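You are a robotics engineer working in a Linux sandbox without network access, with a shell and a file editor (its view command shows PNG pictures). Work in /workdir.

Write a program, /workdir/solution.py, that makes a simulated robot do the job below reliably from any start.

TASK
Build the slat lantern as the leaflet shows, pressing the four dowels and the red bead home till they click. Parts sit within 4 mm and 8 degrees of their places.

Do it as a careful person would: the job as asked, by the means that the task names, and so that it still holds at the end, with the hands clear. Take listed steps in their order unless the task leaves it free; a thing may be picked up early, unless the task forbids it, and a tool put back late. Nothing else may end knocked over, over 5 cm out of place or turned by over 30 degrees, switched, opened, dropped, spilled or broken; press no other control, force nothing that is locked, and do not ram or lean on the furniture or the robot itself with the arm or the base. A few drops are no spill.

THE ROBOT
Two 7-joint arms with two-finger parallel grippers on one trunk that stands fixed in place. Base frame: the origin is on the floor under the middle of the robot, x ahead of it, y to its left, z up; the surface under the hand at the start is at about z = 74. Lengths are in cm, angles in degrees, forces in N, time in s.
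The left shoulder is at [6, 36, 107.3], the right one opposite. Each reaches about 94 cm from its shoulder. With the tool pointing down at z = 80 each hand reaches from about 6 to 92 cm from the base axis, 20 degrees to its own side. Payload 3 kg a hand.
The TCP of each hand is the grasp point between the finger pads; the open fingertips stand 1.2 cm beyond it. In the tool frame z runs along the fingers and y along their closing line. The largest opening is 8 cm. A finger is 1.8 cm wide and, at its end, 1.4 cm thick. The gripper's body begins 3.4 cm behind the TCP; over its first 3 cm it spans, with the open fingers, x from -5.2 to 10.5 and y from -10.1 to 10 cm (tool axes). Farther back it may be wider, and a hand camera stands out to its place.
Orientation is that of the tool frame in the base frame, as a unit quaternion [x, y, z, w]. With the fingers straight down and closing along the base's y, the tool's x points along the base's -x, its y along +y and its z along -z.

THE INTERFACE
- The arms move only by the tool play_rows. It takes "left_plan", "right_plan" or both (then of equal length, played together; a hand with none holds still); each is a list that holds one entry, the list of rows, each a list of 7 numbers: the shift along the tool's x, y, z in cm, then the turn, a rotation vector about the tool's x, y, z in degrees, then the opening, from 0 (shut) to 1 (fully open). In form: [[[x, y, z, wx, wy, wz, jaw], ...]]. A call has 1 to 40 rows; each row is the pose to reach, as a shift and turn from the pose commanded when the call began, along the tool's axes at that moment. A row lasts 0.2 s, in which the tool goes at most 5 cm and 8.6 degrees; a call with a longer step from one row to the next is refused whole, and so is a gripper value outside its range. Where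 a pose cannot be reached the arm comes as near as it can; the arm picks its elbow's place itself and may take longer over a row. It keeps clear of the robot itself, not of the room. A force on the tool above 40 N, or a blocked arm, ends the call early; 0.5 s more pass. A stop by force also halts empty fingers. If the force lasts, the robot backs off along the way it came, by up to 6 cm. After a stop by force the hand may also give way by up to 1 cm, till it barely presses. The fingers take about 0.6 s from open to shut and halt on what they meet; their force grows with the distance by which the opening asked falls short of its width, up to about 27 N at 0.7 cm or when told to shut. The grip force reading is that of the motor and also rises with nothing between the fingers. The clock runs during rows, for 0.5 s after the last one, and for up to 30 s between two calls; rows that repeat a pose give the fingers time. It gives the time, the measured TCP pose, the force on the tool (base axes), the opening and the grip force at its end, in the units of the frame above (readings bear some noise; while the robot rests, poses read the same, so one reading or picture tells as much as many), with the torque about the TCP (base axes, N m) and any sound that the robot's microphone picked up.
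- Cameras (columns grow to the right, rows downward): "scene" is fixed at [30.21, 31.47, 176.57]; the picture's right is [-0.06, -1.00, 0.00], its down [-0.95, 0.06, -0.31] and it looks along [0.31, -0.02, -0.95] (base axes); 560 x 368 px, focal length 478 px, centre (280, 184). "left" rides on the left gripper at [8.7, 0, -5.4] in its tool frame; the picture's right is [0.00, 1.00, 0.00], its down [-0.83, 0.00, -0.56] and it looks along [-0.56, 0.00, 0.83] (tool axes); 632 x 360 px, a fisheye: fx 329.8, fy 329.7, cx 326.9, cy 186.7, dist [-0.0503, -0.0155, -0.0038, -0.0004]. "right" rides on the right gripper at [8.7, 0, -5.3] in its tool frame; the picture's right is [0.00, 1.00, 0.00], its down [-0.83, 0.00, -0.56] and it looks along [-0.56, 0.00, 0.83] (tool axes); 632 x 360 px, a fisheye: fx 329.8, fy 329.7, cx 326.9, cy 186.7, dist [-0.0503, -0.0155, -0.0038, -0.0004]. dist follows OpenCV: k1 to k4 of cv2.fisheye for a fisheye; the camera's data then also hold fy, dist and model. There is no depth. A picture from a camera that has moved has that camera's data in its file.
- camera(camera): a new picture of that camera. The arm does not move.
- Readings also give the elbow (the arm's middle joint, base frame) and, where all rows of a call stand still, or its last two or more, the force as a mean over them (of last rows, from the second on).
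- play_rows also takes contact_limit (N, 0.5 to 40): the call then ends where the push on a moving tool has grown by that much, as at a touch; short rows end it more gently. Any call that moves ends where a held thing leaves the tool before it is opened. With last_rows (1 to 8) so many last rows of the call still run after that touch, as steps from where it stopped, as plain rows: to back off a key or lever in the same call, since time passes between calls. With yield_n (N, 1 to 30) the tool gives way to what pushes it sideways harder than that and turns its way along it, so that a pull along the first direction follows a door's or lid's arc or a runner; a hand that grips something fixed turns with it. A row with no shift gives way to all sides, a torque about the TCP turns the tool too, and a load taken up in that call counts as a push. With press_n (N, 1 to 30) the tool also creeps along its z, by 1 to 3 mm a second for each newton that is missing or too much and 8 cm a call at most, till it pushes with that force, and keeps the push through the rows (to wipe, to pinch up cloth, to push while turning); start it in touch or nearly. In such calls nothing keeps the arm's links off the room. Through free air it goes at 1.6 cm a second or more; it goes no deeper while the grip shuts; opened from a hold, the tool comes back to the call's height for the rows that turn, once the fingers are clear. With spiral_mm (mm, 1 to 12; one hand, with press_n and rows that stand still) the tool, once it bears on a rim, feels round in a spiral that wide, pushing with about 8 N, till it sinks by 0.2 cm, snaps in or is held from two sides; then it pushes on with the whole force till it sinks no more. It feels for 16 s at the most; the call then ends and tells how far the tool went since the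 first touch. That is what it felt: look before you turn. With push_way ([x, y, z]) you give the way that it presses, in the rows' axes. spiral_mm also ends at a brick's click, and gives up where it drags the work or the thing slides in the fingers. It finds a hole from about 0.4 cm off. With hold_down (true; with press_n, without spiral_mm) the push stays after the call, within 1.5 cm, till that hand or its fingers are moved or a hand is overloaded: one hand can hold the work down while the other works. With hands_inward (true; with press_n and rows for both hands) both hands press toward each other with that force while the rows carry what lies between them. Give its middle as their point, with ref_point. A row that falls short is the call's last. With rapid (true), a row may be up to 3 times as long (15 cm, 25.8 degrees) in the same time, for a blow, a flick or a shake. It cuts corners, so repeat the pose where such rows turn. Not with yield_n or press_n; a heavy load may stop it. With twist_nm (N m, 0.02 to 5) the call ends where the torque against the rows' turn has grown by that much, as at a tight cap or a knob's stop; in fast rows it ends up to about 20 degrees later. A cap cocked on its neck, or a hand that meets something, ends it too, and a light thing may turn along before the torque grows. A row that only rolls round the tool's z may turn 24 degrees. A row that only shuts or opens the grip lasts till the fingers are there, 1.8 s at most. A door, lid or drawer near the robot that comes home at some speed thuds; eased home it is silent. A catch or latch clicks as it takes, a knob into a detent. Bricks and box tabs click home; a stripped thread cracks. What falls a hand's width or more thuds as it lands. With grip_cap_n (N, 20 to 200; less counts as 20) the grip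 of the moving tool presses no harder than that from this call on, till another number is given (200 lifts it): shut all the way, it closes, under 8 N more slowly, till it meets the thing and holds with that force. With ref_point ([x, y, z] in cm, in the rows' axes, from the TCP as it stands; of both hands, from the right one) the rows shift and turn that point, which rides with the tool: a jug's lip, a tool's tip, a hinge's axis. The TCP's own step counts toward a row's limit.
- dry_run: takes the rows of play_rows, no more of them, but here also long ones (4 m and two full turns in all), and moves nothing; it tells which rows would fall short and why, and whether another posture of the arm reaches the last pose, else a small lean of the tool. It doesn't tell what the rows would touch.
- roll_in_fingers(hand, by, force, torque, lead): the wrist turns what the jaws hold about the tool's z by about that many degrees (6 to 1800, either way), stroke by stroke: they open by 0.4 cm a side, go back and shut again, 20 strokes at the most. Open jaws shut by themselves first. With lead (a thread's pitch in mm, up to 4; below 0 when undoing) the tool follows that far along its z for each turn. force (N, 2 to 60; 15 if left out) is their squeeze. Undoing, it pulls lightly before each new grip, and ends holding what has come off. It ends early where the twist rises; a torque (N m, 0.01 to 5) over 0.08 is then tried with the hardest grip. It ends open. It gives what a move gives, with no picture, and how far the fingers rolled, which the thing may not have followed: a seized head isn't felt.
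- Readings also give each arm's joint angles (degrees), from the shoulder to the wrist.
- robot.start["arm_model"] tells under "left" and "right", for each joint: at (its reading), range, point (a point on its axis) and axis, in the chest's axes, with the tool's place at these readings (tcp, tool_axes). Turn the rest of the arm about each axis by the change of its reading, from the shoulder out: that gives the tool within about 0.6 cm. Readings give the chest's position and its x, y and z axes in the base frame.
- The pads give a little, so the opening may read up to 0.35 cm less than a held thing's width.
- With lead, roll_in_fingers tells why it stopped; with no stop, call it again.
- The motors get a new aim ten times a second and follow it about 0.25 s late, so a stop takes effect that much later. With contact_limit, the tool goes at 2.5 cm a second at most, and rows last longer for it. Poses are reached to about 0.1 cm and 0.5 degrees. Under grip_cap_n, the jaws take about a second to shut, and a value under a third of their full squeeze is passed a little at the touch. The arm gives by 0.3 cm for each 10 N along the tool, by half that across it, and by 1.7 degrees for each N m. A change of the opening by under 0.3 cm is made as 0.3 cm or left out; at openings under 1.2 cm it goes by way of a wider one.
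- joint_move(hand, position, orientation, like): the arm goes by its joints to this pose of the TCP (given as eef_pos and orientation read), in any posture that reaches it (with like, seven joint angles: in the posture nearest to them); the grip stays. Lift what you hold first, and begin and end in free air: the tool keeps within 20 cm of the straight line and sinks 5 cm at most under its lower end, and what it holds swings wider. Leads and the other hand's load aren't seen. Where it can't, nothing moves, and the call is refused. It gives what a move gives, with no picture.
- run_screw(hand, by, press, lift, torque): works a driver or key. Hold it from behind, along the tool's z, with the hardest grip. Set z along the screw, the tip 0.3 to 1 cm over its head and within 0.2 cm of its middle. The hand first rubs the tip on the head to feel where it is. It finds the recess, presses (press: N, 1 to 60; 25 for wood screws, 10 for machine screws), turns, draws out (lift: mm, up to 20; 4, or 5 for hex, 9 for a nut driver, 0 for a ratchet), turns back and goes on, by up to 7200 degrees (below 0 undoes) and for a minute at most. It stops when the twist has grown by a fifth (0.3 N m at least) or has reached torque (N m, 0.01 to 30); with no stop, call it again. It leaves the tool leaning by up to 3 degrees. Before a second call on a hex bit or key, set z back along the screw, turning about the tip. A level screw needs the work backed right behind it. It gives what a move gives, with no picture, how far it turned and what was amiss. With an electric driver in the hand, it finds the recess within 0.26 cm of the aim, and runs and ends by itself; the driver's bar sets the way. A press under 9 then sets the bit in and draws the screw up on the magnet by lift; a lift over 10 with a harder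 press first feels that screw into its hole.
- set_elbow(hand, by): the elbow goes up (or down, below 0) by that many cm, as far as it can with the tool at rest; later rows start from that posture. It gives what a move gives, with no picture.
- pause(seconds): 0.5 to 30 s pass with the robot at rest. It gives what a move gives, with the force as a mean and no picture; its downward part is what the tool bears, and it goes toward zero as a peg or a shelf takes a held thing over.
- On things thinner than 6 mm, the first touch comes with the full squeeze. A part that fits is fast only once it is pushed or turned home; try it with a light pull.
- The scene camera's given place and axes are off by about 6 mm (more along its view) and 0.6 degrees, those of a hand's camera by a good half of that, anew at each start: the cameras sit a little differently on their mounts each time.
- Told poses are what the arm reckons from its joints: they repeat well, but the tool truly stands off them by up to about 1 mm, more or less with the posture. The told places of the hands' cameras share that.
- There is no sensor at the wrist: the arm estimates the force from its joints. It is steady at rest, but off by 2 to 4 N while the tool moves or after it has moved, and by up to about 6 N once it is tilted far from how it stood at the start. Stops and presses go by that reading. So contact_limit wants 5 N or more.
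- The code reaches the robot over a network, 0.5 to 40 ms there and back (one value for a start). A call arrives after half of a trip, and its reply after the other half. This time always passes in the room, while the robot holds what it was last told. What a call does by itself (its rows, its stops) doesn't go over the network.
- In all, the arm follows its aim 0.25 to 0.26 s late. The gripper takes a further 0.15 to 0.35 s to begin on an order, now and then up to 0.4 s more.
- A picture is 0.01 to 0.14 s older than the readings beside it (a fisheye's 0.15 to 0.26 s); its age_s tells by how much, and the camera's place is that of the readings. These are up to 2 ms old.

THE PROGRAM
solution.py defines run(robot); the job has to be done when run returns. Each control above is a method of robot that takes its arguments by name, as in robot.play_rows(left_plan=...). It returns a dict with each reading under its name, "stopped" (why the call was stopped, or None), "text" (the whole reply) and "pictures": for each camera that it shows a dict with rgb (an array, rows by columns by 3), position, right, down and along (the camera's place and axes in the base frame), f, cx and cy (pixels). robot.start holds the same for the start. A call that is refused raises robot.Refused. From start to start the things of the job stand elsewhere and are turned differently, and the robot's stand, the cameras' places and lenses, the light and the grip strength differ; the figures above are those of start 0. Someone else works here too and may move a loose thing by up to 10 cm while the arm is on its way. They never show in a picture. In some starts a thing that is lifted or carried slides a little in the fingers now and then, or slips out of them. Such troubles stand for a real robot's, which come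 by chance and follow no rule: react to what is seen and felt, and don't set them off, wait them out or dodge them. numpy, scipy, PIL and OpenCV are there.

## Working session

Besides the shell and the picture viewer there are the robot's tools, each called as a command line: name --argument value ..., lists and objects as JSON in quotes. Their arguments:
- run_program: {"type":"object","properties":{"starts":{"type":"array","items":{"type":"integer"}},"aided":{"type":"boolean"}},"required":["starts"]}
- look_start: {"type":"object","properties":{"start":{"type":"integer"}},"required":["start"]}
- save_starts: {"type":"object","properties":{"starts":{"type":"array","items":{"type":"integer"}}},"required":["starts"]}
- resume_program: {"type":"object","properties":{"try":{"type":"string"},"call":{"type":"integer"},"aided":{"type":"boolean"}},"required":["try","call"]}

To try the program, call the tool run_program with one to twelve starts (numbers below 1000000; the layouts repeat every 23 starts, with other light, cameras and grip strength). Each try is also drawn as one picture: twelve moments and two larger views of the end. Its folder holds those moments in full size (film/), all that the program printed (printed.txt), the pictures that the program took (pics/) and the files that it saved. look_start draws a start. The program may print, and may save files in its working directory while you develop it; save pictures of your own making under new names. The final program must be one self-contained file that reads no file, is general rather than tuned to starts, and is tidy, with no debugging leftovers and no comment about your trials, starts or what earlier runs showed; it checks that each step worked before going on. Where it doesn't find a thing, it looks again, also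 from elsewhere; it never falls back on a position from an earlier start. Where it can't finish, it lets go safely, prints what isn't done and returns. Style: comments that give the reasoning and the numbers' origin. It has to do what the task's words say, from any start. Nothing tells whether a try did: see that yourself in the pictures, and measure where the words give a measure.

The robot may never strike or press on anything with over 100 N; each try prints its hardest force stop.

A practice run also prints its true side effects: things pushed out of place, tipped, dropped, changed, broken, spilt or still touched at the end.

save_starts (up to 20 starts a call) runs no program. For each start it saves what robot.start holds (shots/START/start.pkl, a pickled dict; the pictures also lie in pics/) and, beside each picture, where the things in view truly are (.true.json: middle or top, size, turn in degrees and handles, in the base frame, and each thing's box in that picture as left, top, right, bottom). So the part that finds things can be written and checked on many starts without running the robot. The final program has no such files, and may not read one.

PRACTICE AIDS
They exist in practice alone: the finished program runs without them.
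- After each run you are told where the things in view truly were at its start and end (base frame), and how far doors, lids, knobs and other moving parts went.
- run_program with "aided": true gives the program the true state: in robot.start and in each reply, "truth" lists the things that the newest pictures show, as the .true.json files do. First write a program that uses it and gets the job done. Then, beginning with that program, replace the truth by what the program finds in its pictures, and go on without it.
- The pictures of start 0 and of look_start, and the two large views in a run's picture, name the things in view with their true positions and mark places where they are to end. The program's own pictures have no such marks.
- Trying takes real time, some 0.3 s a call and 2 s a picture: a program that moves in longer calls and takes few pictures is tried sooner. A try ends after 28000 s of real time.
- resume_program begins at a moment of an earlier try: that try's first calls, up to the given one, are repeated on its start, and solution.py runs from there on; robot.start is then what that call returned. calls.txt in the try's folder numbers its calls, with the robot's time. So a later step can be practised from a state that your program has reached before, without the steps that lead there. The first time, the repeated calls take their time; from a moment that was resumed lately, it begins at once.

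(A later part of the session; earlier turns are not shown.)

View /workdir/v/a.png

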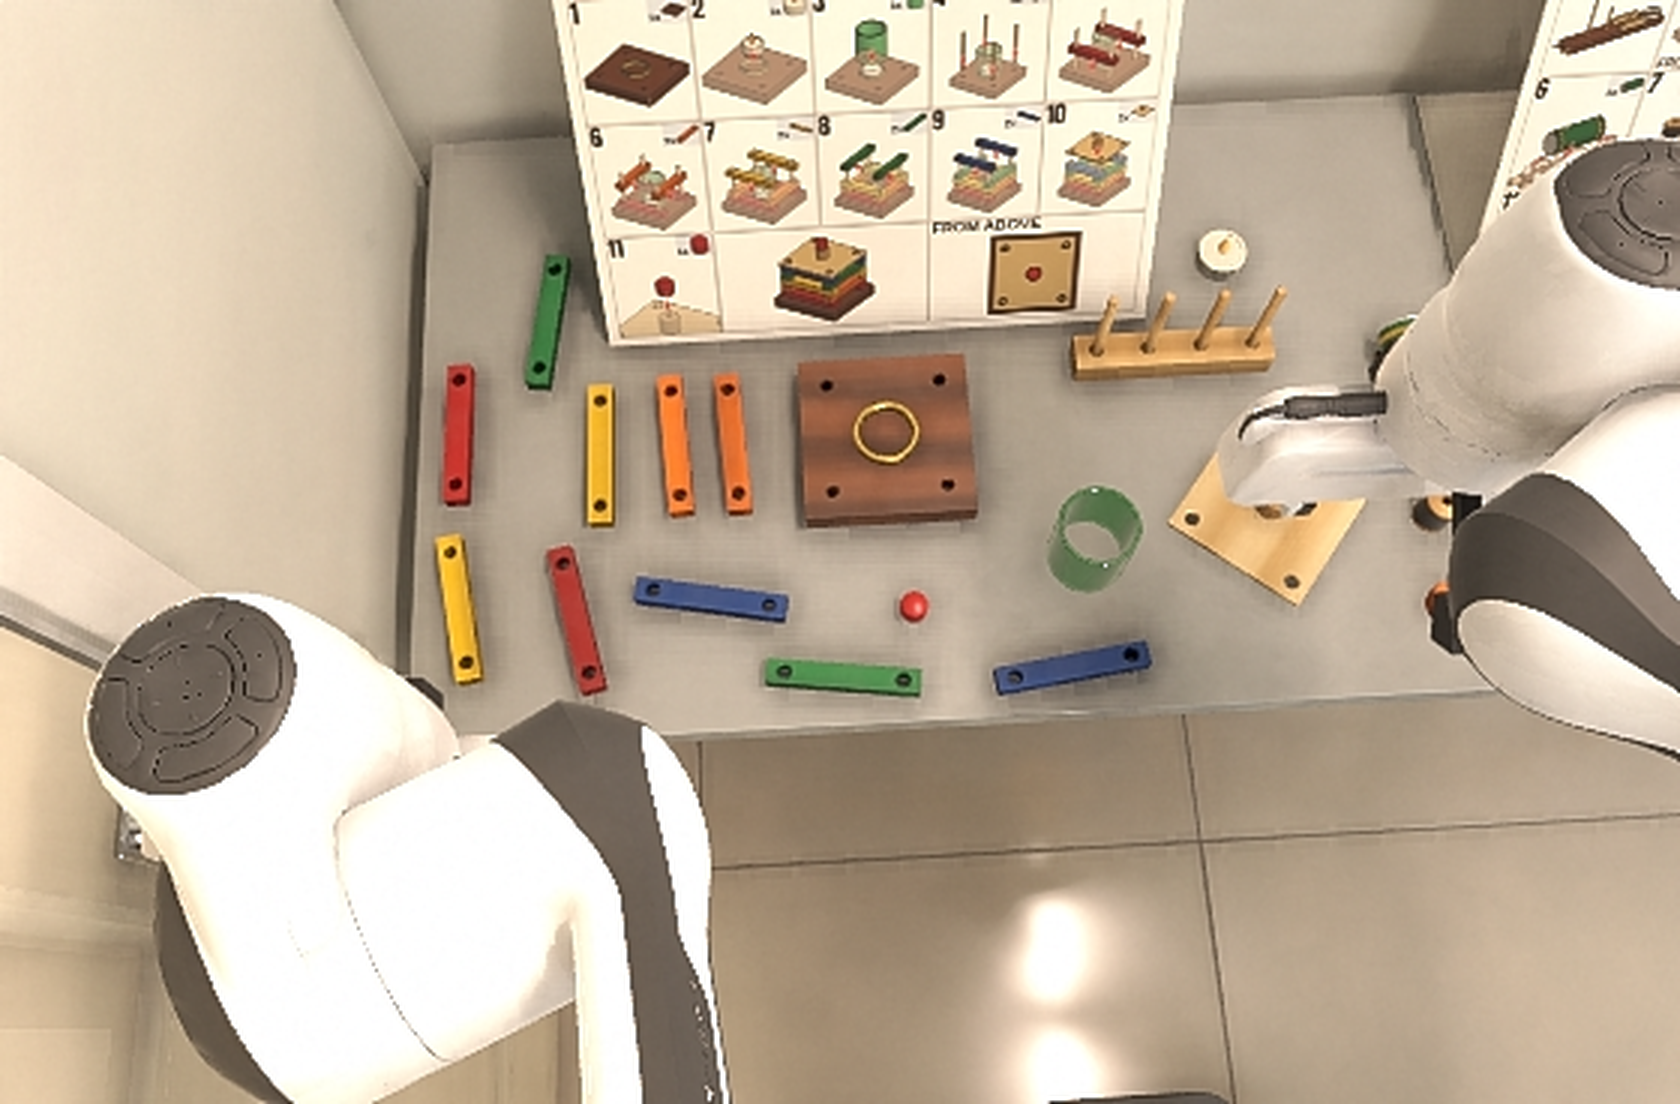

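View /workdir/v/b.png

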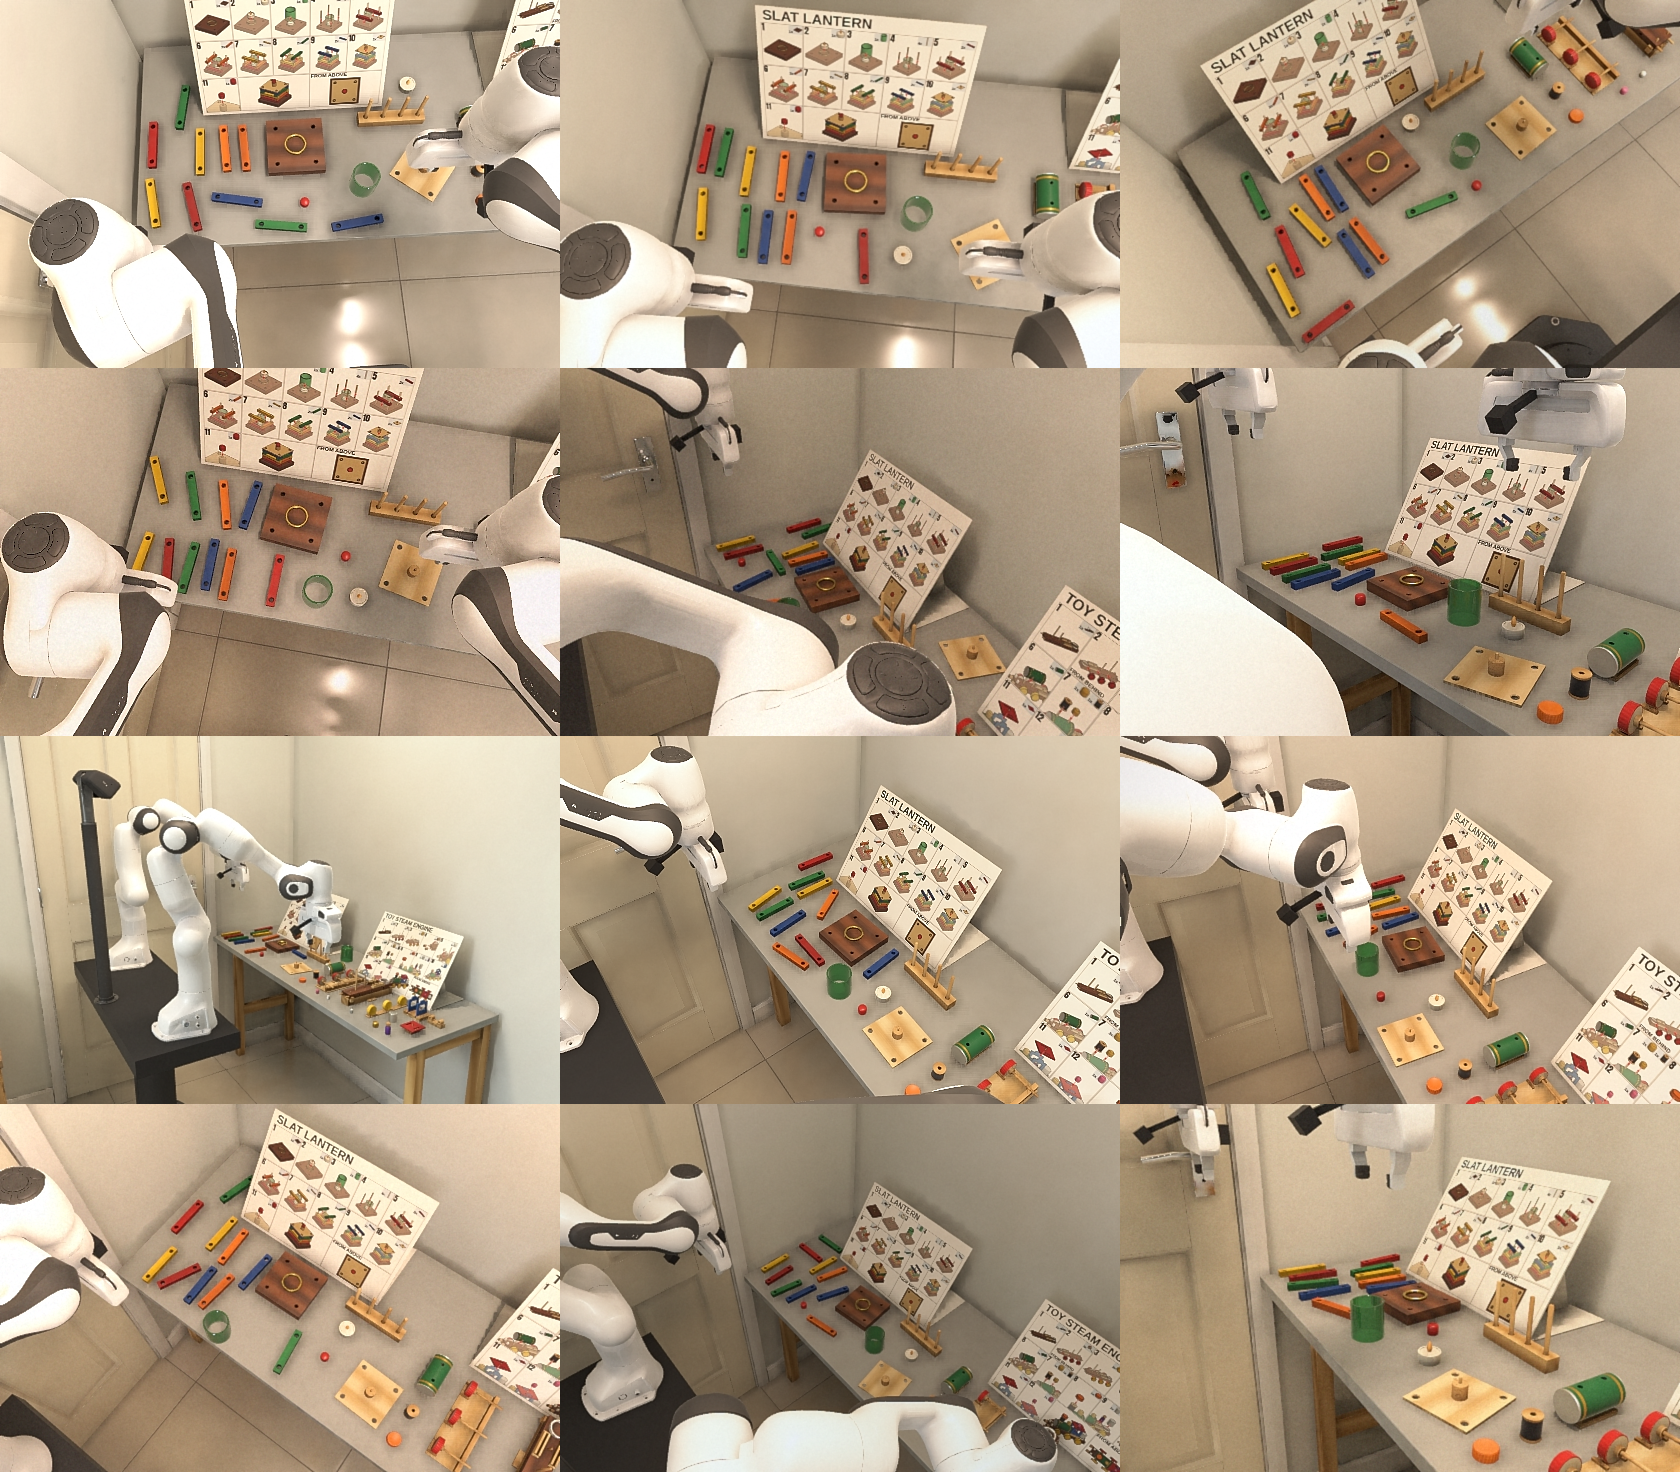

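View /workdir/v/c.png

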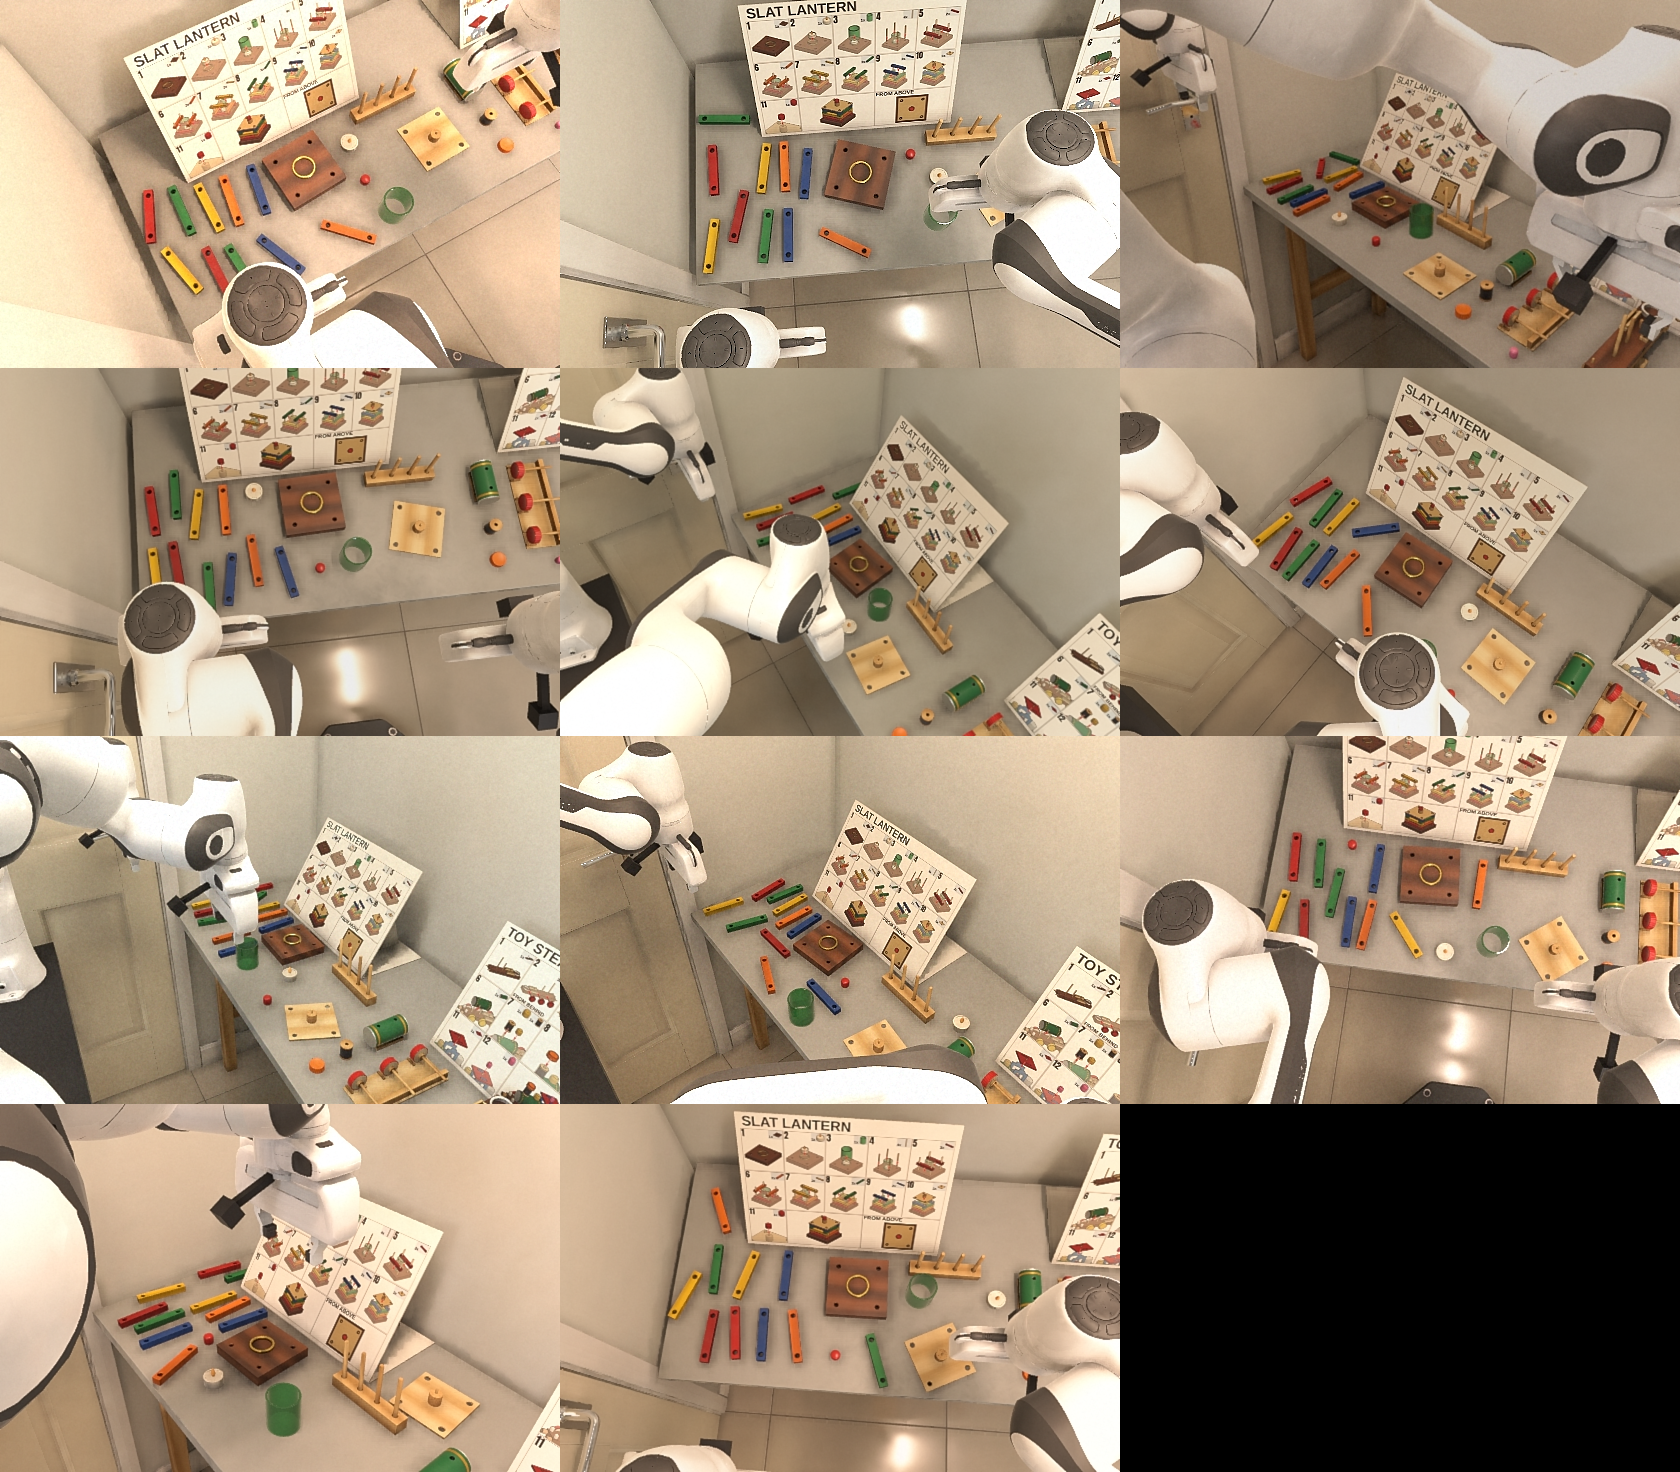

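```bash
cd /workdir; python3 -c "
import json,pickle
for i in range(23):
    d={}
    for c in ['scene','left','right']:
        for t in json.load(open(f'shots/{i}/pics/000_{c}.true.json'))['things']:
            d[(t['name'],tuple(t['centre']))]=t
    s=pickle.load(open(f'shots/{i}/start.pkl','rb'))
    print('---',i,s['left_eef_pos'],s['left_orientation'],s['right_eef_pos'],s['right_orientation'],s['chest position'],s['pictures']['scene']['position'],s['pictures']['left']['rgb'].shape,s['pictures']['left']['f'],s['pictures']['left'].get('model'))
    print('; '.join(f\"{k[0].replace(' slat','').replace('lantern ','')} {k[1][0]},{k[1][1]} {t['yaw']:.0f}\" for k,t in sorted(d.items())))
"; python3 - <<'E'
import json
seen={}
for i in range(23):
    for c in ['scene','left','right']:
        for t in json.load(open(f'/workdir/shots/{i}/pics/000_{c}.true.json'))['things']:
            seen.setdefault(t['name'],set()).add((tuple(t['size']),tuple(t['foot_top_z']),tuple(k for k in t if k not in('name','centre','size','yaw','tilt','foot_top_z','box'))))
for k,v in seen.items(): print(k,v)
E
```

```text
--- 0 [42.74, 51.7, 102.61] [0.0, 1.0, 0.0, 0.0] [57.34, 0.48, 103.07] [0.001, 1.0, 0.0, -0.001] [0.01, 0.01, 107.31] [ 30.21  31.47 176.57] (360, 632, 3) 329.8 fisheye
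battery tea light 88.0,-1.6 -119; blue 55.1,13.7 97; blue 61.8,39.6 79; cut bottle shade 63.9,11.6 -73; dowel 79.5,5.5 -180; dowel 79.5,9.5 -180; green 55.4,30.2 -97; green 85.3,51.8 -8; base 73.5,26.0 -90; roof 66.9,-2.6 -39; orange 74.1,37.6 -176; orange 74.2,42.0 4; red 60.8,49.5 13; red 76.1,58.6 0; yellow 62.1,58.1 9; yellow 73.7,47.7 0
--- 1 [45.46, 37.37, 106.12] [0.0, 1.0, 0.0, 0.0] [53.42, -9.39, 106.27] [0.0, 1.0, 0.0, 0.0] [-0.01, 0.01, 107.32] [ 40.55  14.65 177.24] (360, 632, 3) 329.8 fisheye
battery tea light 60.1,4.6 14; blue 61.1,33.0 2; blue 75.1,26.3 -4; cut bottle shade 68.5,2.6 -168; dowel 79.5,-4.5 -180; dowel 79.5,-0.5 -180; green 61.8,37.5 5; green 78.7,44.9 -2; base 74.5,15.6 -86; roof 62.5,-12.8 -60; orange 61.5,28.1 1; orange 74.5,31.3 2; red 59.2,12.4 7; red 79.1,49.0 0; yellow 64.4,47.0 8; yellow 74.8,38.9 0
--- 2 [39.54, 39.34, 105.29] [0.0, 1.0, 0.0, 0.0] [68.43, -13.41, 107.75] [0.0, 1.0, 0.0, 0.0] [-0.02, 0.0, 107.29] [ 41.33  36.58 172.8 ] (360, 632, 3) 329.8 fisheye
battery tea light 78.3,6.6 106; blue 61.5,32.5 0; blue 75.9,28.9 -3; cut bottle shade 65.7,2.0 -141; dowel 79.5,-4.5 -180; dowel 79.5,-0.5 -180; green 60.7,13.9 77; green 83.9,42.7 173; base 74.4,18.0 -87; roof 63.6,-12.9 4; orange 62.1,28.9 3; orange 76.0,32.5 0; red 53.6,44.1 -88; red 69.6,43.1 -9; yellow 63.8,48.1 -5; yellow 71.7,36.8 9
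--- 3 [49.33, 41.67, 100.69] [0.001, 1.0, 0.0, 0.001] [63.2, -13.18, 101.24] [0.001, 1.0, 0.0, 0.0] [0.0, 0.01, 107.3] [ 39.47  13.9  179.64] (360, 632, 3) 329.8 fisheye
battery tea light 59.4,0.9 90; blue 60.9,33.0 0; blue 75.6,27.0 -8; cut bottle shade 58.6,9.7 -83; dowel 79.5,-4.5 180; dowel 79.5,-0.5 180; green 59.4,37.3 -4; green 75.6,39.8 20; base 74.1,16.5 -96; roof 66.8,-9.7 -13; orange 59.5,28.9 0; orange 74.7,32.5 16; red 59.5,41.9 9; red 59.9,18.7 179; yellow 59.9,47.8 -6; yellow 77.9,48.2 25
--- 4 [57.61, 39.23, 104.56] [0.001, 1.0, 0.0, 0.0] [43.55, -54.73, 102.51] [0.0, 1.0, 0.0, 0.0] [-0.02, 0.01, 107.3] [ 29.24 -73.41 156.46] (360, 632, 3) 329.8 fisheye
battery tea light 73.1,3.7 -118; blue 58.9,29.2 13; blue 76.0,27.5 0; cut bottle shade 60.5,9.8 -110; dowel 79.5,-4.5 180; dowel 79.5,-0.5 180; green 67.2,34.1 88; green 84.8,43.0 7; base 74.0,16.8 175; roof 91.9,-18.0 74; orange 58.4,19.0 -20; orange 75.8,31.4 -3; red 61.2,43.0 -3; red 82.1,47.7 3; yellow 60.7,48.0 0; yellow 75.7,36.2 6
--- 5 [49.98, 36.67, 105.38] [-0.001, 1.0, -0.002, 0.0] [68.31, -13.52, 103.07] [0.0, 1.0, 0.0, 0.0] [-0.01, 0.0, 107.31] [  8.09 -52.3  114.78] (360, 632, 3) 329.8 fisheye
battery tea light 72.5,-8.5 139; blue 60.9,32.6 1; blue 66.7,27.3 9; cut bottle shade 70.9,0.8 -78; dowel 79.5,-4.5 -180; dowel 79.5,-0.5 -180; green 61.2,36.8 0; green 74.8,42.7 -1; base 71.9,15.3 -93; roof 60.8,-14.2 -163; orange 60.2,5.1 84; orange 75.4,34.0 1; red 61.5,42.5 0; red 78.9,48.3 0; yellow 61.7,46.4 178; yellow 76.0,37.5 0
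--- 6 [59.17, 35.79, 103.61] [0.001, 1.0, 0.0, 0.001] [42.52, -56.64, 102.72] [0.002, 1.0, 0.001, -0.001] [0.0, 0.01, 107.28] [ -52.82 -186.72  158.31] (360, 632, 3) 329.8 fisheye
battery tea light 77.3,-18.3 108; blue 61.1,33.1 -6; blue 74.7,2.3 88; cut bottle shade 90.4,-14.3 -7; dowel 79.5,-4.5 180; dowel 79.5,-0.5 180; green 60.6,38.7 -5; green 75.6,42.4 1; base 73.5,16.0 -90; roof 64.3,-11.1 82; orange 59.5,18.2 175; orange 75.8,31.0 11; red 60.2,43.4 -2; red 80.3,46.4 4; yellow 61.0,48.2 -1; yellow 75.1,38.6 -4
--- 7 [44.44, 32.47, 101.0] [-0.001, 1.0, 0.0, 0.0] [42.64, -56.47, 106.26] [0.0, 1.0, 0.001, -0.001] [-0.02, 0.01, 107.32] [ 20.62 -50.85 173.92] (360, 632, 3) 329.8 fisheye
battery tea light 68.7,-2.3 -152; blue 62.7,30.5 8; blue 74.3,5.2 7; cut bottle shade 61.5,5.4 -85; dowel 79.5,-4.5 -180; dowel 79.5,-0.5 -180; green 62.6,37.1 2; green 75.9,41.7 -5; base 73.6,15.9 -85; roof 64.6,-12.4 -92; orange 57.2,20.5 105; orange 75.3,30.0 31; red 62.2,19.4 91; red 82.8,47.2 -3; yellow 62.4,42.2 13; yellow 76.0,37.5 0
--- 8 [42.95, 29.78, 109.08] [0.001, 1.0, 0.0, 0.0] [48.31, -4.93, 103.94] [0.0, 1.0, 0.0, 0.001] [-0.0, 0.01, 107.3] [ 26.5  -75.94 162.05] (360, 632, 3) 329.8 fisheye
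battery tea light 69.7,-5.2 -117; blue 60.7,31.0 4; blue 75.9,27.0 4; cut bottle shade 60.0,13.3 110; dowel 79.5,-4.5 -180; dowel 79.5,-0.5 -180; green 60.6,38.1 -2; green 75.2,41.9 -3; base 73.2,14.2 -95; roof 59.5,-11.6 -93; orange 63.1,25.4 18; orange 75.0,31.5 -6; red 61.9,43.0 -7; red 81.3,47.0 2; yellow 65.7,48.5 5; yellow 74.9,37.0 3
--- 9 [42.35, 37.18, 105.44] [0.0, 1.0, 0.0, 0.0] [43.44, -55.05, 99.19] [0.0, 1.0, 0.0, 0.0] [0.01, -0.0, 107.3] [ 30.51 -11.63 187.33] (360, 632, 3) 329.8 fisheye
battery tea light 73.4,-2.5 155; blue 61.7,32.6 2; blue 72.5,24.0 -3; cut bottle shade 55.1,21.6 -91; dowel 79.5,-4.5 180; dowel 79.5,-0.5 180; green 60.7,5.5 8; green 89.3,42.7 168; base 74.8,14.6 -89; roof 63.8,-14.9 -93; orange 62.7,28.3 -5; orange 74.8,32.7 3; red 60.4,38.3 155; red 74.7,47.9 1; yellow 60.0,44.2 0; yellow 76.0,37.5 0
--- 10 [34.96, 33.65, 106.08] [0.0, 1.0, 0.0, 0.0] [43.37, -55.15, 103.15] [0.0, 1.0, 0.0, 0.0] [0.01, 0.01, 107.31] [ -0.62 -63.74 202.3 ] (360, 632, 3) 329.8 fisheye
battery tea light 72.6,-9.3 -150; blue 62.1,31.8 -5; blue 70.3,25.1 -16; cut bottle shade 66.7,0.7 167; dowel 79.5,-4.5 180; dowel 79.5,-0.5 180; green 59.8,36.9 -8; green 85.0,44.5 -86; base 73.6,13.9 -82; roof 60.3,-11.1 -168; orange 58.9,16.8 101; orange 75.7,32.1 -11; red 61.4,43.5 3; red 76.6,45.5 93; yellow 63.6,49.0 3; yellow 76.0,37.5 0
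--- 11 [40.9, 40.75, 100.43] [0.0, 1.0, -0.001, 0.0] [55.14, -3.97, 104.28] [0.001, 1.0, 0.0, 0.0] [-0.0, -0.0, 107.28] [ 25.5  -62.42 113.39] (360, 632, 3) 329.8 fisheye
battery tea light 64.9,-2.1 -92; blue 61.0,32.7 -1; blue 74.8,28.6 -8; cut bottle shade 60.4,10.9 56; dowel 79.5,-4.5 180; dowel 79.5,-0.5 180; green 60.4,38.5 -12; green 76.4,41.5 5; base 74.1,17.6 -85; roof 62.6,-13.5 16; orange 59.3,23.5 -67; orange 74.7,32.9 -2; red 62.4,44.0 -1; red 81.4,46.8 9; yellow 61.6,48.9 -1; yellow 76.0,37.5 0
--- 12 [47.03, 37.52, 101.99] [0.0, 1.0, 0.0, -0.001] [63.48, -11.19, 107.13] [-0.001, 1.0, 0.0, -0.001] [-0.02, -0.01, 107.29] [ 41.43  38.28 173.85] (360, 632, 3) 329.8 fisheye
battery tea light 74.8,4.9 31; blue 60.5,29.2 23; blue 74.7,26.7 -9; cut bottle shade 57.8,4.6 133; dowel 79.5,-4.5 -180; dowel 79.5,-0.5 -180; green 61.5,37.2 5; green 78.2,42.7 -2; base 73.9,16.5 -86; roof 67.4,-11.9 -88; orange 58.0,15.0 -136; orange 75.2,32.8 -8; red 63.2,41.8 1; red 80.1,49.0 160; yellow 66.9,47.7 14; yellow 76.0,37.5 0
--- 13 [39.31, 35.65, 98.58] [0.001, 1.0, 0.0, -0.001] [58.08, -1.78, 100.48] [0.0, 1.0, 0.0, 0.0] [-0.0, -0.0, 107.29] [ 39.97  24.02 179.91] (360, 632, 3) 329.8 fisheye
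battery tea light 70.4,-0.4 -95; blue 60.7,32.4 -3; blue 73.7,27.9 -9; cut bottle shade 61.8,0.9 -156; dowel 79.5,-4.5 -180; dowel 79.5,-0.5 -180; green 60.8,37.1 -9; green 87.8,45.2 85; base 72.4,16.3 -18; roof 66.3,-12.8 25; orange 58.0,20.8 -120; orange 75.7,32.4 -1; red 65.5,42.6 165; red 76.2,47.8 2; yellow 59.6,48.3 -8; yellow 75.6,36.8 -9
--- 14 [37.34, 36.63, 106.94] [0.0, 1.0, 0.0, 0.0] [43.34, -55.18, 106.19] [0.0, 1.0, 0.0, 0.0] [0.01, 0.0, 107.31] [ -1.62 -69.98 142.33] (360, 632, 3) 329.8 fisheye
battery tea light 60.8,18.0 -23; blue 61.5,32.5 0; blue 75.7,25.2 -3; cut bottle shade 72.6,1.1 -127; dowel 79.5,-4.5 -180; dowel 79.5,-0.5 -180; green 59.9,36.4 4; green 83.6,45.7 -78; base 73.1,14.3 -89; roof 63.7,-13.5 89; orange 59.6,28.5 4; orange 75.1,32.6 12; red 60.5,43.0 3; red 73.9,44.8 -130; yellow 62.5,47.7 -10; yellow 76.0,37.5 0
--- 15 [46.14, 35.99, 100.42] [0.001, 1.0, 0.0, 0.0] [40.59, -6.09, 107.5] [0.001, 1.0, 0.0, -0.001] [0.01, 0.0, 107.29] [ 39.62  25.08 176.66] (360, 632, 3) 329.8 fisheye
battery tea light 79.3,25.8 -95; blue 60.6,32.6 -9; blue 60.8,20.7 11; cut bottle shade 62.3,6.3 64; dowel 79.5,-4.5 -180; dowel 79.5,-0.5 -180; green 59.0,37.1 0; green 80.7,42.9 -180; base 74.9,13.7 -88; roof 67.3,-8.6 -16; orange 64.0,27.1 4; orange 76.0,32.5 0; red 64.4,43.6 6; red 77.4,48.1 5; yellow 63.4,48.0 4; yellow 75.6,38.6 -10
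--- 16 [43.33, 38.33, 104.17] [0.0, 1.0, 0.0, 0.0] [48.33, -4.47, 102.04] [0.0, 1.0, 0.0, 0.0] [0.01, 0.0, 107.31] [ 30.4  -46.74 185.36] (360, 632, 3) 329.8 fisheye
battery tea light 62.4,3.0 158; blue 62.6,31.5 -2; blue 75.6,28.2 -2; cut bottle shade 71.5,3.5 146; dowel 79.5,-4.5 -180; dowel 79.5,-0.5 -180; green 59.7,37.0 -9; green 86.5,42.1 178; base 73.8,16.8 -80; roof 63.5,-8.3 174; orange 60.4,21.6 79; orange 75.8,32.7 3; red 62.0,42.5 -4; red 74.5,47.1 -2; yellow 60.4,47.3 -11; yellow 75.0,37.9 3
--- 17 [50.45, 39.9, 101.28] [0.0, 1.0, -0.001, -0.001] [48.45, -0.64, 101.25] [0.0, 1.0, 0.0, -0.001] [0.03, 0.0, 107.31] [ 43.97  -4.91 172.03] (360, 632, 3) 329.8 fisheye
battery tea light 73.7,-0.2 68; blue 61.9,32.8 4; blue 76.7,28.6 136; cut bottle shade 59.3,2.1 -153; dowel 79.5,-4.5 180; dowel 79.5,-0.5 180; green 60.3,37.3 2; green 74.0,41.8 4; base 74.2,15.4 -86; roof 68.3,-11.4 -93; orange 60.4,17.7 -138; orange 64.1,28.7 -4; red 60.3,41.9 -169; red 75.1,47.7 164; yellow 61.9,47.8 -8; yellow 74.4,37.2 0
--- 18 [38.8, 34.2, 100.96] [0.0, 1.0, 0.0, 0.001] [47.91, -7.32, 101.76] [0.0, 1.0, 0.0, 0.0] [0.01, -0.01, 107.28] [ 19.6  -84.89 153.66] (360, 632, 3) 329.8 fisheye
battery tea light 67.5,3.9 -137; blue 60.7,20.8 180; blue 75.3,26.8 6; cut bottle shade 60.6,14.4 -12; dowel 79.5,-4.5 180; dowel 79.5,-0.5 180; green 61.0,37.8 170; green 76.2,43.6 30; base 74.5,15.5 -90; roof 64.3,-12.4 -23; orange 61.5,27.5 0; orange 76.0,32.5 0; red 61.6,43.4 -2; red 80.0,50.1 1; yellow 62.7,48.6 2; yellow 76.0,37.5 0
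--- 19 [46.97, 32.76, 102.41] [0.0, 1.0, 0.0, 0.0] [43.75, -54.38, 109.13] [0.0, 1.0, 0.0, 0.0] [-0.01, -0.01, 107.31] [ 21.59 -53.6  170.69] (360, 632, 3) 329.8 fisheye
battery tea light 84.0,-19.3 -113; blue 64.1,5.8 90; blue 74.1,28.0 7; cut bottle shade 57.1,4.8 -90; dowel 79.5,-4.5 -180; dowel 79.5,-0.5 -180; green 62.3,38.2 -15; green 77.2,42.1 -4; base 74.3,17.5 98; roof 65.2,-12.6 82; orange 57.1,19.5 -112; orange 73.6,32.3 1; red 64.3,27.4 92; red 74.3,46.5 -172; yellow 60.5,48.0 -9; yellow 75.7,37.2 4
--- 20 [49.59, 47.41, 103.91] [0.001, 1.0, 0.0, 0.0] [48.24, -4.87, 103.28] [0.0, 1.0, 0.0, 0.0] [-0.01, 0.0, 107.29] [ 42.09  25.43 178.28] (360, 632, 3) 329.8 fisheye
battery tea light 57.6,15.9 157; blue 61.5,37.5 0; blue 74.4,33.1 -2; cut bottle shade 60.7,6.2 124; dowel 79.5,0.5 180; dowel 79.5,4.5 180; green 67.6,41.5 -5; green 73.9,45.9 5; base 74.1,21.0 -86; roof 61.3,-7.8 36; orange 61.4,33.5 -7; orange 73.8,9.8 177; red 59.5,47.1 8; red 74.6,51.7 5; yellow 60.3,24.7 -142; yellow 61.0,53.1 -9
--- 21 [42.08, 29.39, 107.9] [0.0, 1.0, 0.0, -0.001] [65.61, -1.85, 108.92] [0.0, 1.0, 0.0, -0.001] [-0.0, 0.0, 107.31] [ 28.04 -48.14 139.15] (360, 632, 3) 329.8 fisheye
battery tea light 61.4,15.1 -69; blue 60.7,32.5 -3; blue 76.2,27.0 -6; cut bottle shade 65.4,-0.7 -14; dowel 79.5,-4.5 -180; dowel 79.5,-0.5 -180; green 62.0,38.0 -2; green 87.8,42.9 -5; base 73.0,15.8 -86; roof 88.8,-13.6 94; orange 58.0,23.3 21; orange 75.9,32.4 3; red 60.2,42.3 1; red 83.7,48.5 -8; yellow 67.3,47.7 -9; yellow 74.9,36.9 -4
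--- 22 [35.57, 38.74, 106.49] [-0.002, 1.0, 0.0, 0.0] [55.91, -1.31, 102.91] [0.0, 1.0, 0.0, 0.0] [-0.01, -0.0, 107.31] [ 40.12  22.77 179.83] (360, 632, 3) 329.8 fisheye
battery tea light 73.6,-7.6 110; blue 62.6,41.2 3; blue 76.0,37.7 -1; cut bottle shade 73.7,8.8 90; dowel 79.5,5.5 -180; dowel 79.5,9.5 -180; green 58.9,17.1 18; green 76.3,53.1 1; base 74.1,22.1 -89; roof 60.7,4.1 -64; orange 62.7,34.4 12; orange 90.4,54.1 -158; red 61.4,52.3 177; red 62.5,47.0 8; yellow 69.9,58.8 159; yellow 75.4,46.3 -16
lantern base {((12.8, 12.8, 3.1), (74.0, 77.1), ())}
battery tea light {((3.8, 3.8, 3.5), (74.0, 77.5), ())}
cut bottle shade {((5.9, 5.9, 6.6), (74.0, 80.6), ())}
red slat {((11.2, 1.8, 1.5), (74.0, 75.5), ())}
orange slat {((11.2, 1.8, 1.5), (74.0, 75.5), ())}
yellow slat {((11.2, 1.8, 1.5), (74.0, 75.5), ())}
green slat {((11.2, 1.8, 1.5), (74.0, 75.5), ())}
blue slat {((11.2, 1.8, 1.5), (74.0, 75.5), ())}
lantern roof {((11.2, 11.2, 3.6), (74.0, 77.6), ())}
dowel {((0.8, 0.8, 10.2), (74.4, 84.6), ())}
```

look_start --start 5

```text
time_s: 0.0
left_eef_pos: [49.98, 36.67, 105.38]
left_orientation: [-0.001, 1.0, -0.002, 0.0]
left_wrist_force: [0.0, 0.0, 0.0]
left_ft_torque: [0.0, 0.0, 0.0]
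left_width: 8.0
left_finger_force: 0.1
left_joint angles: [-2.6, -17.3, 1.6, 140.1, 0.7, 57.3, -1.4]
left_elbow: [4.48, 35.69, 139.88]
right_eef_pos: [68.31, -13.52, 103.07]
right_orientation: [0.0, 1.0, 0.0, 0.0]
right_wrist_force: [0.0, 0.0, 0.0]
right_ft_torque: [0.0, 0.0, 0.0]
right_width: 8.0
right_finger_force: 0.1
right_joint angles: [16.1, 21.9, 4.4, 94.7, -1.8, 63.5, 20.9]
right_elbow: [24.5, -30.01, 133.61]
chest position: [-0.01, 0.0, 107.31]
chest axes: [[1.0, 0.0, 0.0], [0.0, 1.0, 0.0], [0.0, 0.0, 1.0]]
pictures: runs/003_start5/pics/000_scene.png, runs/003_start5/pics/000_right.png, runs/003_start5/pics/000_left.png
```

View /workdir/runs/003_start5/pics/000_scene.png

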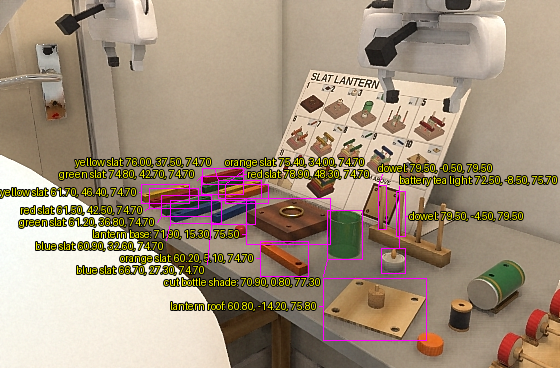

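```bash
cd /workdir; python3 -c "
from PIL import Image
W=Image.new('RGB',(632*3,360*4))
for i in range(6):
    for j,c in enumerate(['left','right']):
        k=i*2+j
        W.paste(Image.open(f'shots/{i}/pics/000_{c}.png'),((k%3)*632,(k//3)*360))
W.save('v/b.png')
"
python3 -c "
import pickle
for i in range(23):
    s=pickle.load(open(f'shots/{i}/start.pkl','rb'))
    print(i,[ (p['rgb'].shape,p['f'],p['cx'],p['cy'],p['age_s']) for p in s['pictures'].values()], s['pictures']['left']['position']-s['left_eef_pos'], s['pictures']['right']['position']-s['right_eef_pos'],s['pictures']['left']['along'])
"
```

```text
0 [((368, 560, 3), 478.5, 280.0, 184.0, 0.107), ((360, 632, 3), 329.8, 326.9, 186.7, 0.231), ((360, 632, 3), 329.8, 326.9, 186.7, 0.227)] [-8.61  0.06  5.28] [-8.61  0.03  5.3 ] [ 5.617e-01 -4.000e-04 -8.273e-01]
1 [((368, 560, 3), 505.5, 280.0, 184.0, 0.08), ((360, 632, 3), 329.8, 326.9, 186.7, 0.195), ((360, 632, 3), 329.8, 326.9, 186.7, 0.232)] [-8.57  0.    5.28] [-8.62 -0.02  5.31] [ 0.5611  0.0013 -0.8278]
2 [((368, 560, 3), 488.1, 280.0, 184.0, 0.083), ((360, 632, 3), 329.8, 326.9, 186.7, 0.209), ((360, 632, 3), 329.8, 326.9, 186.7, 0.225)] [-8.75 -0.08  5.25] [-8.7   0.01  5.3 ] [ 5.631e-01  6.000e-04 -8.265e-01]
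3 [((368, 560, 3), 497.1, 280.0, 184.0, 0.071), ((360, 632, 3), 329.8, 326.9, 186.7, 0.222), ((360, 632, 3), 329.8, 326.9, 186.7, 0.195)] [-8.6  -0.07  5.29] [-8.65 -0.06  5.26] [ 0.5638 -0.0017 -0.8259]
4 [((368, 560, 3), 505.5, 280.0, 184.0, 0.023), ((360, 632, 3), 329.8, 326.9, 186.7, 0.164), ((360, 632, 3), 329.8, 326.9, 186.7, 0.242)] [-8.58 -0.05  5.31] [-8.64 -0.03  5.27] [ 0.5602 -0.0011 -0.8283]
5 [((368, 560, 3), 505.5, 280.0, 184.0, 0.106), ((360, 632, 3), 329.8, 326.9, 186.7, 0.199), ((360, 632, 3), 329.8, 326.9, 186.7, 0.201)] [-8.69  0.08  5.28] [-8.69  0.08  5.25] [ 0.5616 -0.0023 -0.8274]
6 [((368, 560, 3), 505.5, 280.0, 184.0, 0.094), ((360, 632, 3), 329.8, 326.9, 186.7, 0.211), ((360, 632, 3), 329.8, 326.9, 186.7, 0.169)] [-8.72 -0.1   5.28] [-8.71  0.01  5.3 ] [ 0.5627 -0.0018 -0.8267]
7 [((368, 560, 3), 505.5, 280.0, 184.0, 0.087), ((360, 632, 3), 329.8, 326.9, 186.7, 0.23), ((360, 632, 3), 329.8, 326.9, 186.7, 0.184)] [-8.73 -0.08  5.27] [-8.71  0.02  5.29] [ 0.5618  0.002  -0.8273]
8 [((368, 560, 3), 505.5, 280.0, 184.0, 0.04), ((360, 632, 3), 329.8, 326.9, 186.7, 0.222), ((360, 632, 3), 329.8, 326.9, 186.7, 0.203)] [-8.59  0.01  5.3 ] [-8.64 -0.02  5.26] [ 5.607e-01  6.000e-04 -8.280e-01]
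9 [((368, 560, 3), 505.5, 280.0, 184.0, 0.087), ((360, 632, 3), 329.8, 326.9, 186.7, 0.216), ((360, 632, 3), 329.8, 326.9, 186.7, 0.231)] [-8.74 -0.12  5.28] [-8.75  0.    5.29] [ 0.5617 -0.0009 -0.8274]
10 [((368, 560, 3), 505.5, 280.0, 184.0, 0.088), ((360, 632, 3), 329.8, 326.9, 186.7, 0.172), ((360, 632, 3), 329.8, 326.9, 186.7, 0.218)] [-8.66 -0.08  5.29] [-8.69 -0.05  5.3 ] [ 0.5619 -0.0017 -0.8272]
11 [((368, 560, 3), 505.5, 280.0, 184.0, 0.036), ((360, 632, 3), 329.8, 326.9, 186.7, 0.258), ((360, 632, 3), 329.8, 326.9, 186.7, 0.182)] [-8.64 -0.07  5.25] [-8.7   0.    5.28] [ 5.613e-01 -6.000e-04 -8.277e-01]
12 [((368, 560, 3), 505.5, 280.0, 184.0, 0.033), ((360, 632, 3), 329.8, 326.9, 186.7, 0.221), ((360, 632, 3), 329.8, 326.9, 186.7, 0.228)] [-8.61  0.11  5.27] [-8.59  0.04  5.3 ] [ 0.5621 -0.0013 -0.8271]
13 [((368, 560, 3), 505.5, 280.0, 184.0, 0.079), ((360, 632, 3), 329.8, 326.9, 186.7, 0.185), ((360, 632, 3), 329.8, 326.9, 186.7, 0.174)] [-8.78  0.01  5.31] [-8.74  0.07  5.23] [ 5.608e-01 -5.000e-04 -8.279e-01]
14 [((368, 560, 3), 505.5, 280.0, 184.0, 0.074), ((360, 632, 3), 329.8, 326.9, 186.7, 0.181), ((360, 632, 3), 329.8, 326.9, 186.7, 0.209)] [-8.65 -0.1   5.29] [-8.71 -0.05  5.27] [ 5.617e-01  3.000e-04 -8.274e-01]
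15 [((368, 560, 3), 491.8, 280.0, 184.0, 0.046), ((360, 632, 3), 329.8, 326.9, 186.7, 0.219), ((360, 632, 3), 329.8, 326.9, 186.7, 0.186)] [-8.58  0.04  5.3 ] [-8.63  0.01  5.29] [ 0.5618 -0.001  -0.8273]
16 [((368, 560, 3), 505.5, 280.0, 184.0, 0.115), ((360, 632, 3), 329.8, 326.9, 186.7, 0.222), ((360, 632, 3), 329.8, 326.9, 186.7, 0.196)] [-8.66  0.09  5.28] [-8.74  0.02  5.25] [ 5.618e-01 -5.000e-04 -8.272e-01]
17 [((368, 560, 3), 453.2, 280.0, 184.0, 0.097), ((360, 632, 3), 329.8, 326.9, 186.7, 0.203), ((360, 632, 3), 329.8, 326.9, 186.7, 0.207)] [-8.74  0.1   5.3 ] [-8.66  0.05  5.26] [ 0.5623 -0.0016 -0.8269]
18 [((368, 560, 3), 505.5, 280.0, 184.0, 0.079), ((360, 632, 3), 329.8, 326.9, 186.7, 0.218), ((360, 632, 3), 329.8, 326.9, 186.7, 0.202)] [-8.75 -0.06  5.26] [-8.72  0.01  5.26] [ 5.626e-01 -7.000e-04 -8.267e-01]
19 [((368, 560, 3), 505.5, 280.0, 184.0, 0.091), ((360, 632, 3), 329.8, 326.9, 186.7, 0.249), ((360, 632, 3), 329.8, 326.9, 186.7, 0.197)] [-8.75 -0.05  5.27] [-8.69 -0.01  5.26] [ 0.5619 -0.0013 -0.8272]
20 [((368, 560, 3), 481.6, 280.0, 184.0, 0.039), ((360, 632, 3), 329.8, 326.9, 186.7, 0.239), ((360, 632, 3), 329.8, 326.9, 186.7, 0.192)] [-8.78 -0.04  5.28] [-8.7  -0.04  5.3 ] [ 5.637e-01 -3.000e-04 -8.261e-01]
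21 [((368, 560, 3), 505.5, 280.0, 184.0, 0.103), ((360, 632, 3), 329.8, 326.9, 186.7, 0.224), ((360, 632, 3), 329.8, 326.9, 186.7, 0.239)] [-8.59 -0.05  5.33] [-8.64 -0.05  5.28] [ 5.599e-01 -5.000e-04 -8.286e-01]
22 [((368, 560, 3), 505.5, 280.0, 184.0, 0.03), ((360, 632, 3), 329.8, 326.9, 186.7, 0.17), ((360, 632, 3), 329.8, 326.9, 186.7, 0.18)] [-8.56  0.02  5.29] [-8.6  -0.03  5.27] [ 0.5626  0.0014 -0.8267]
```

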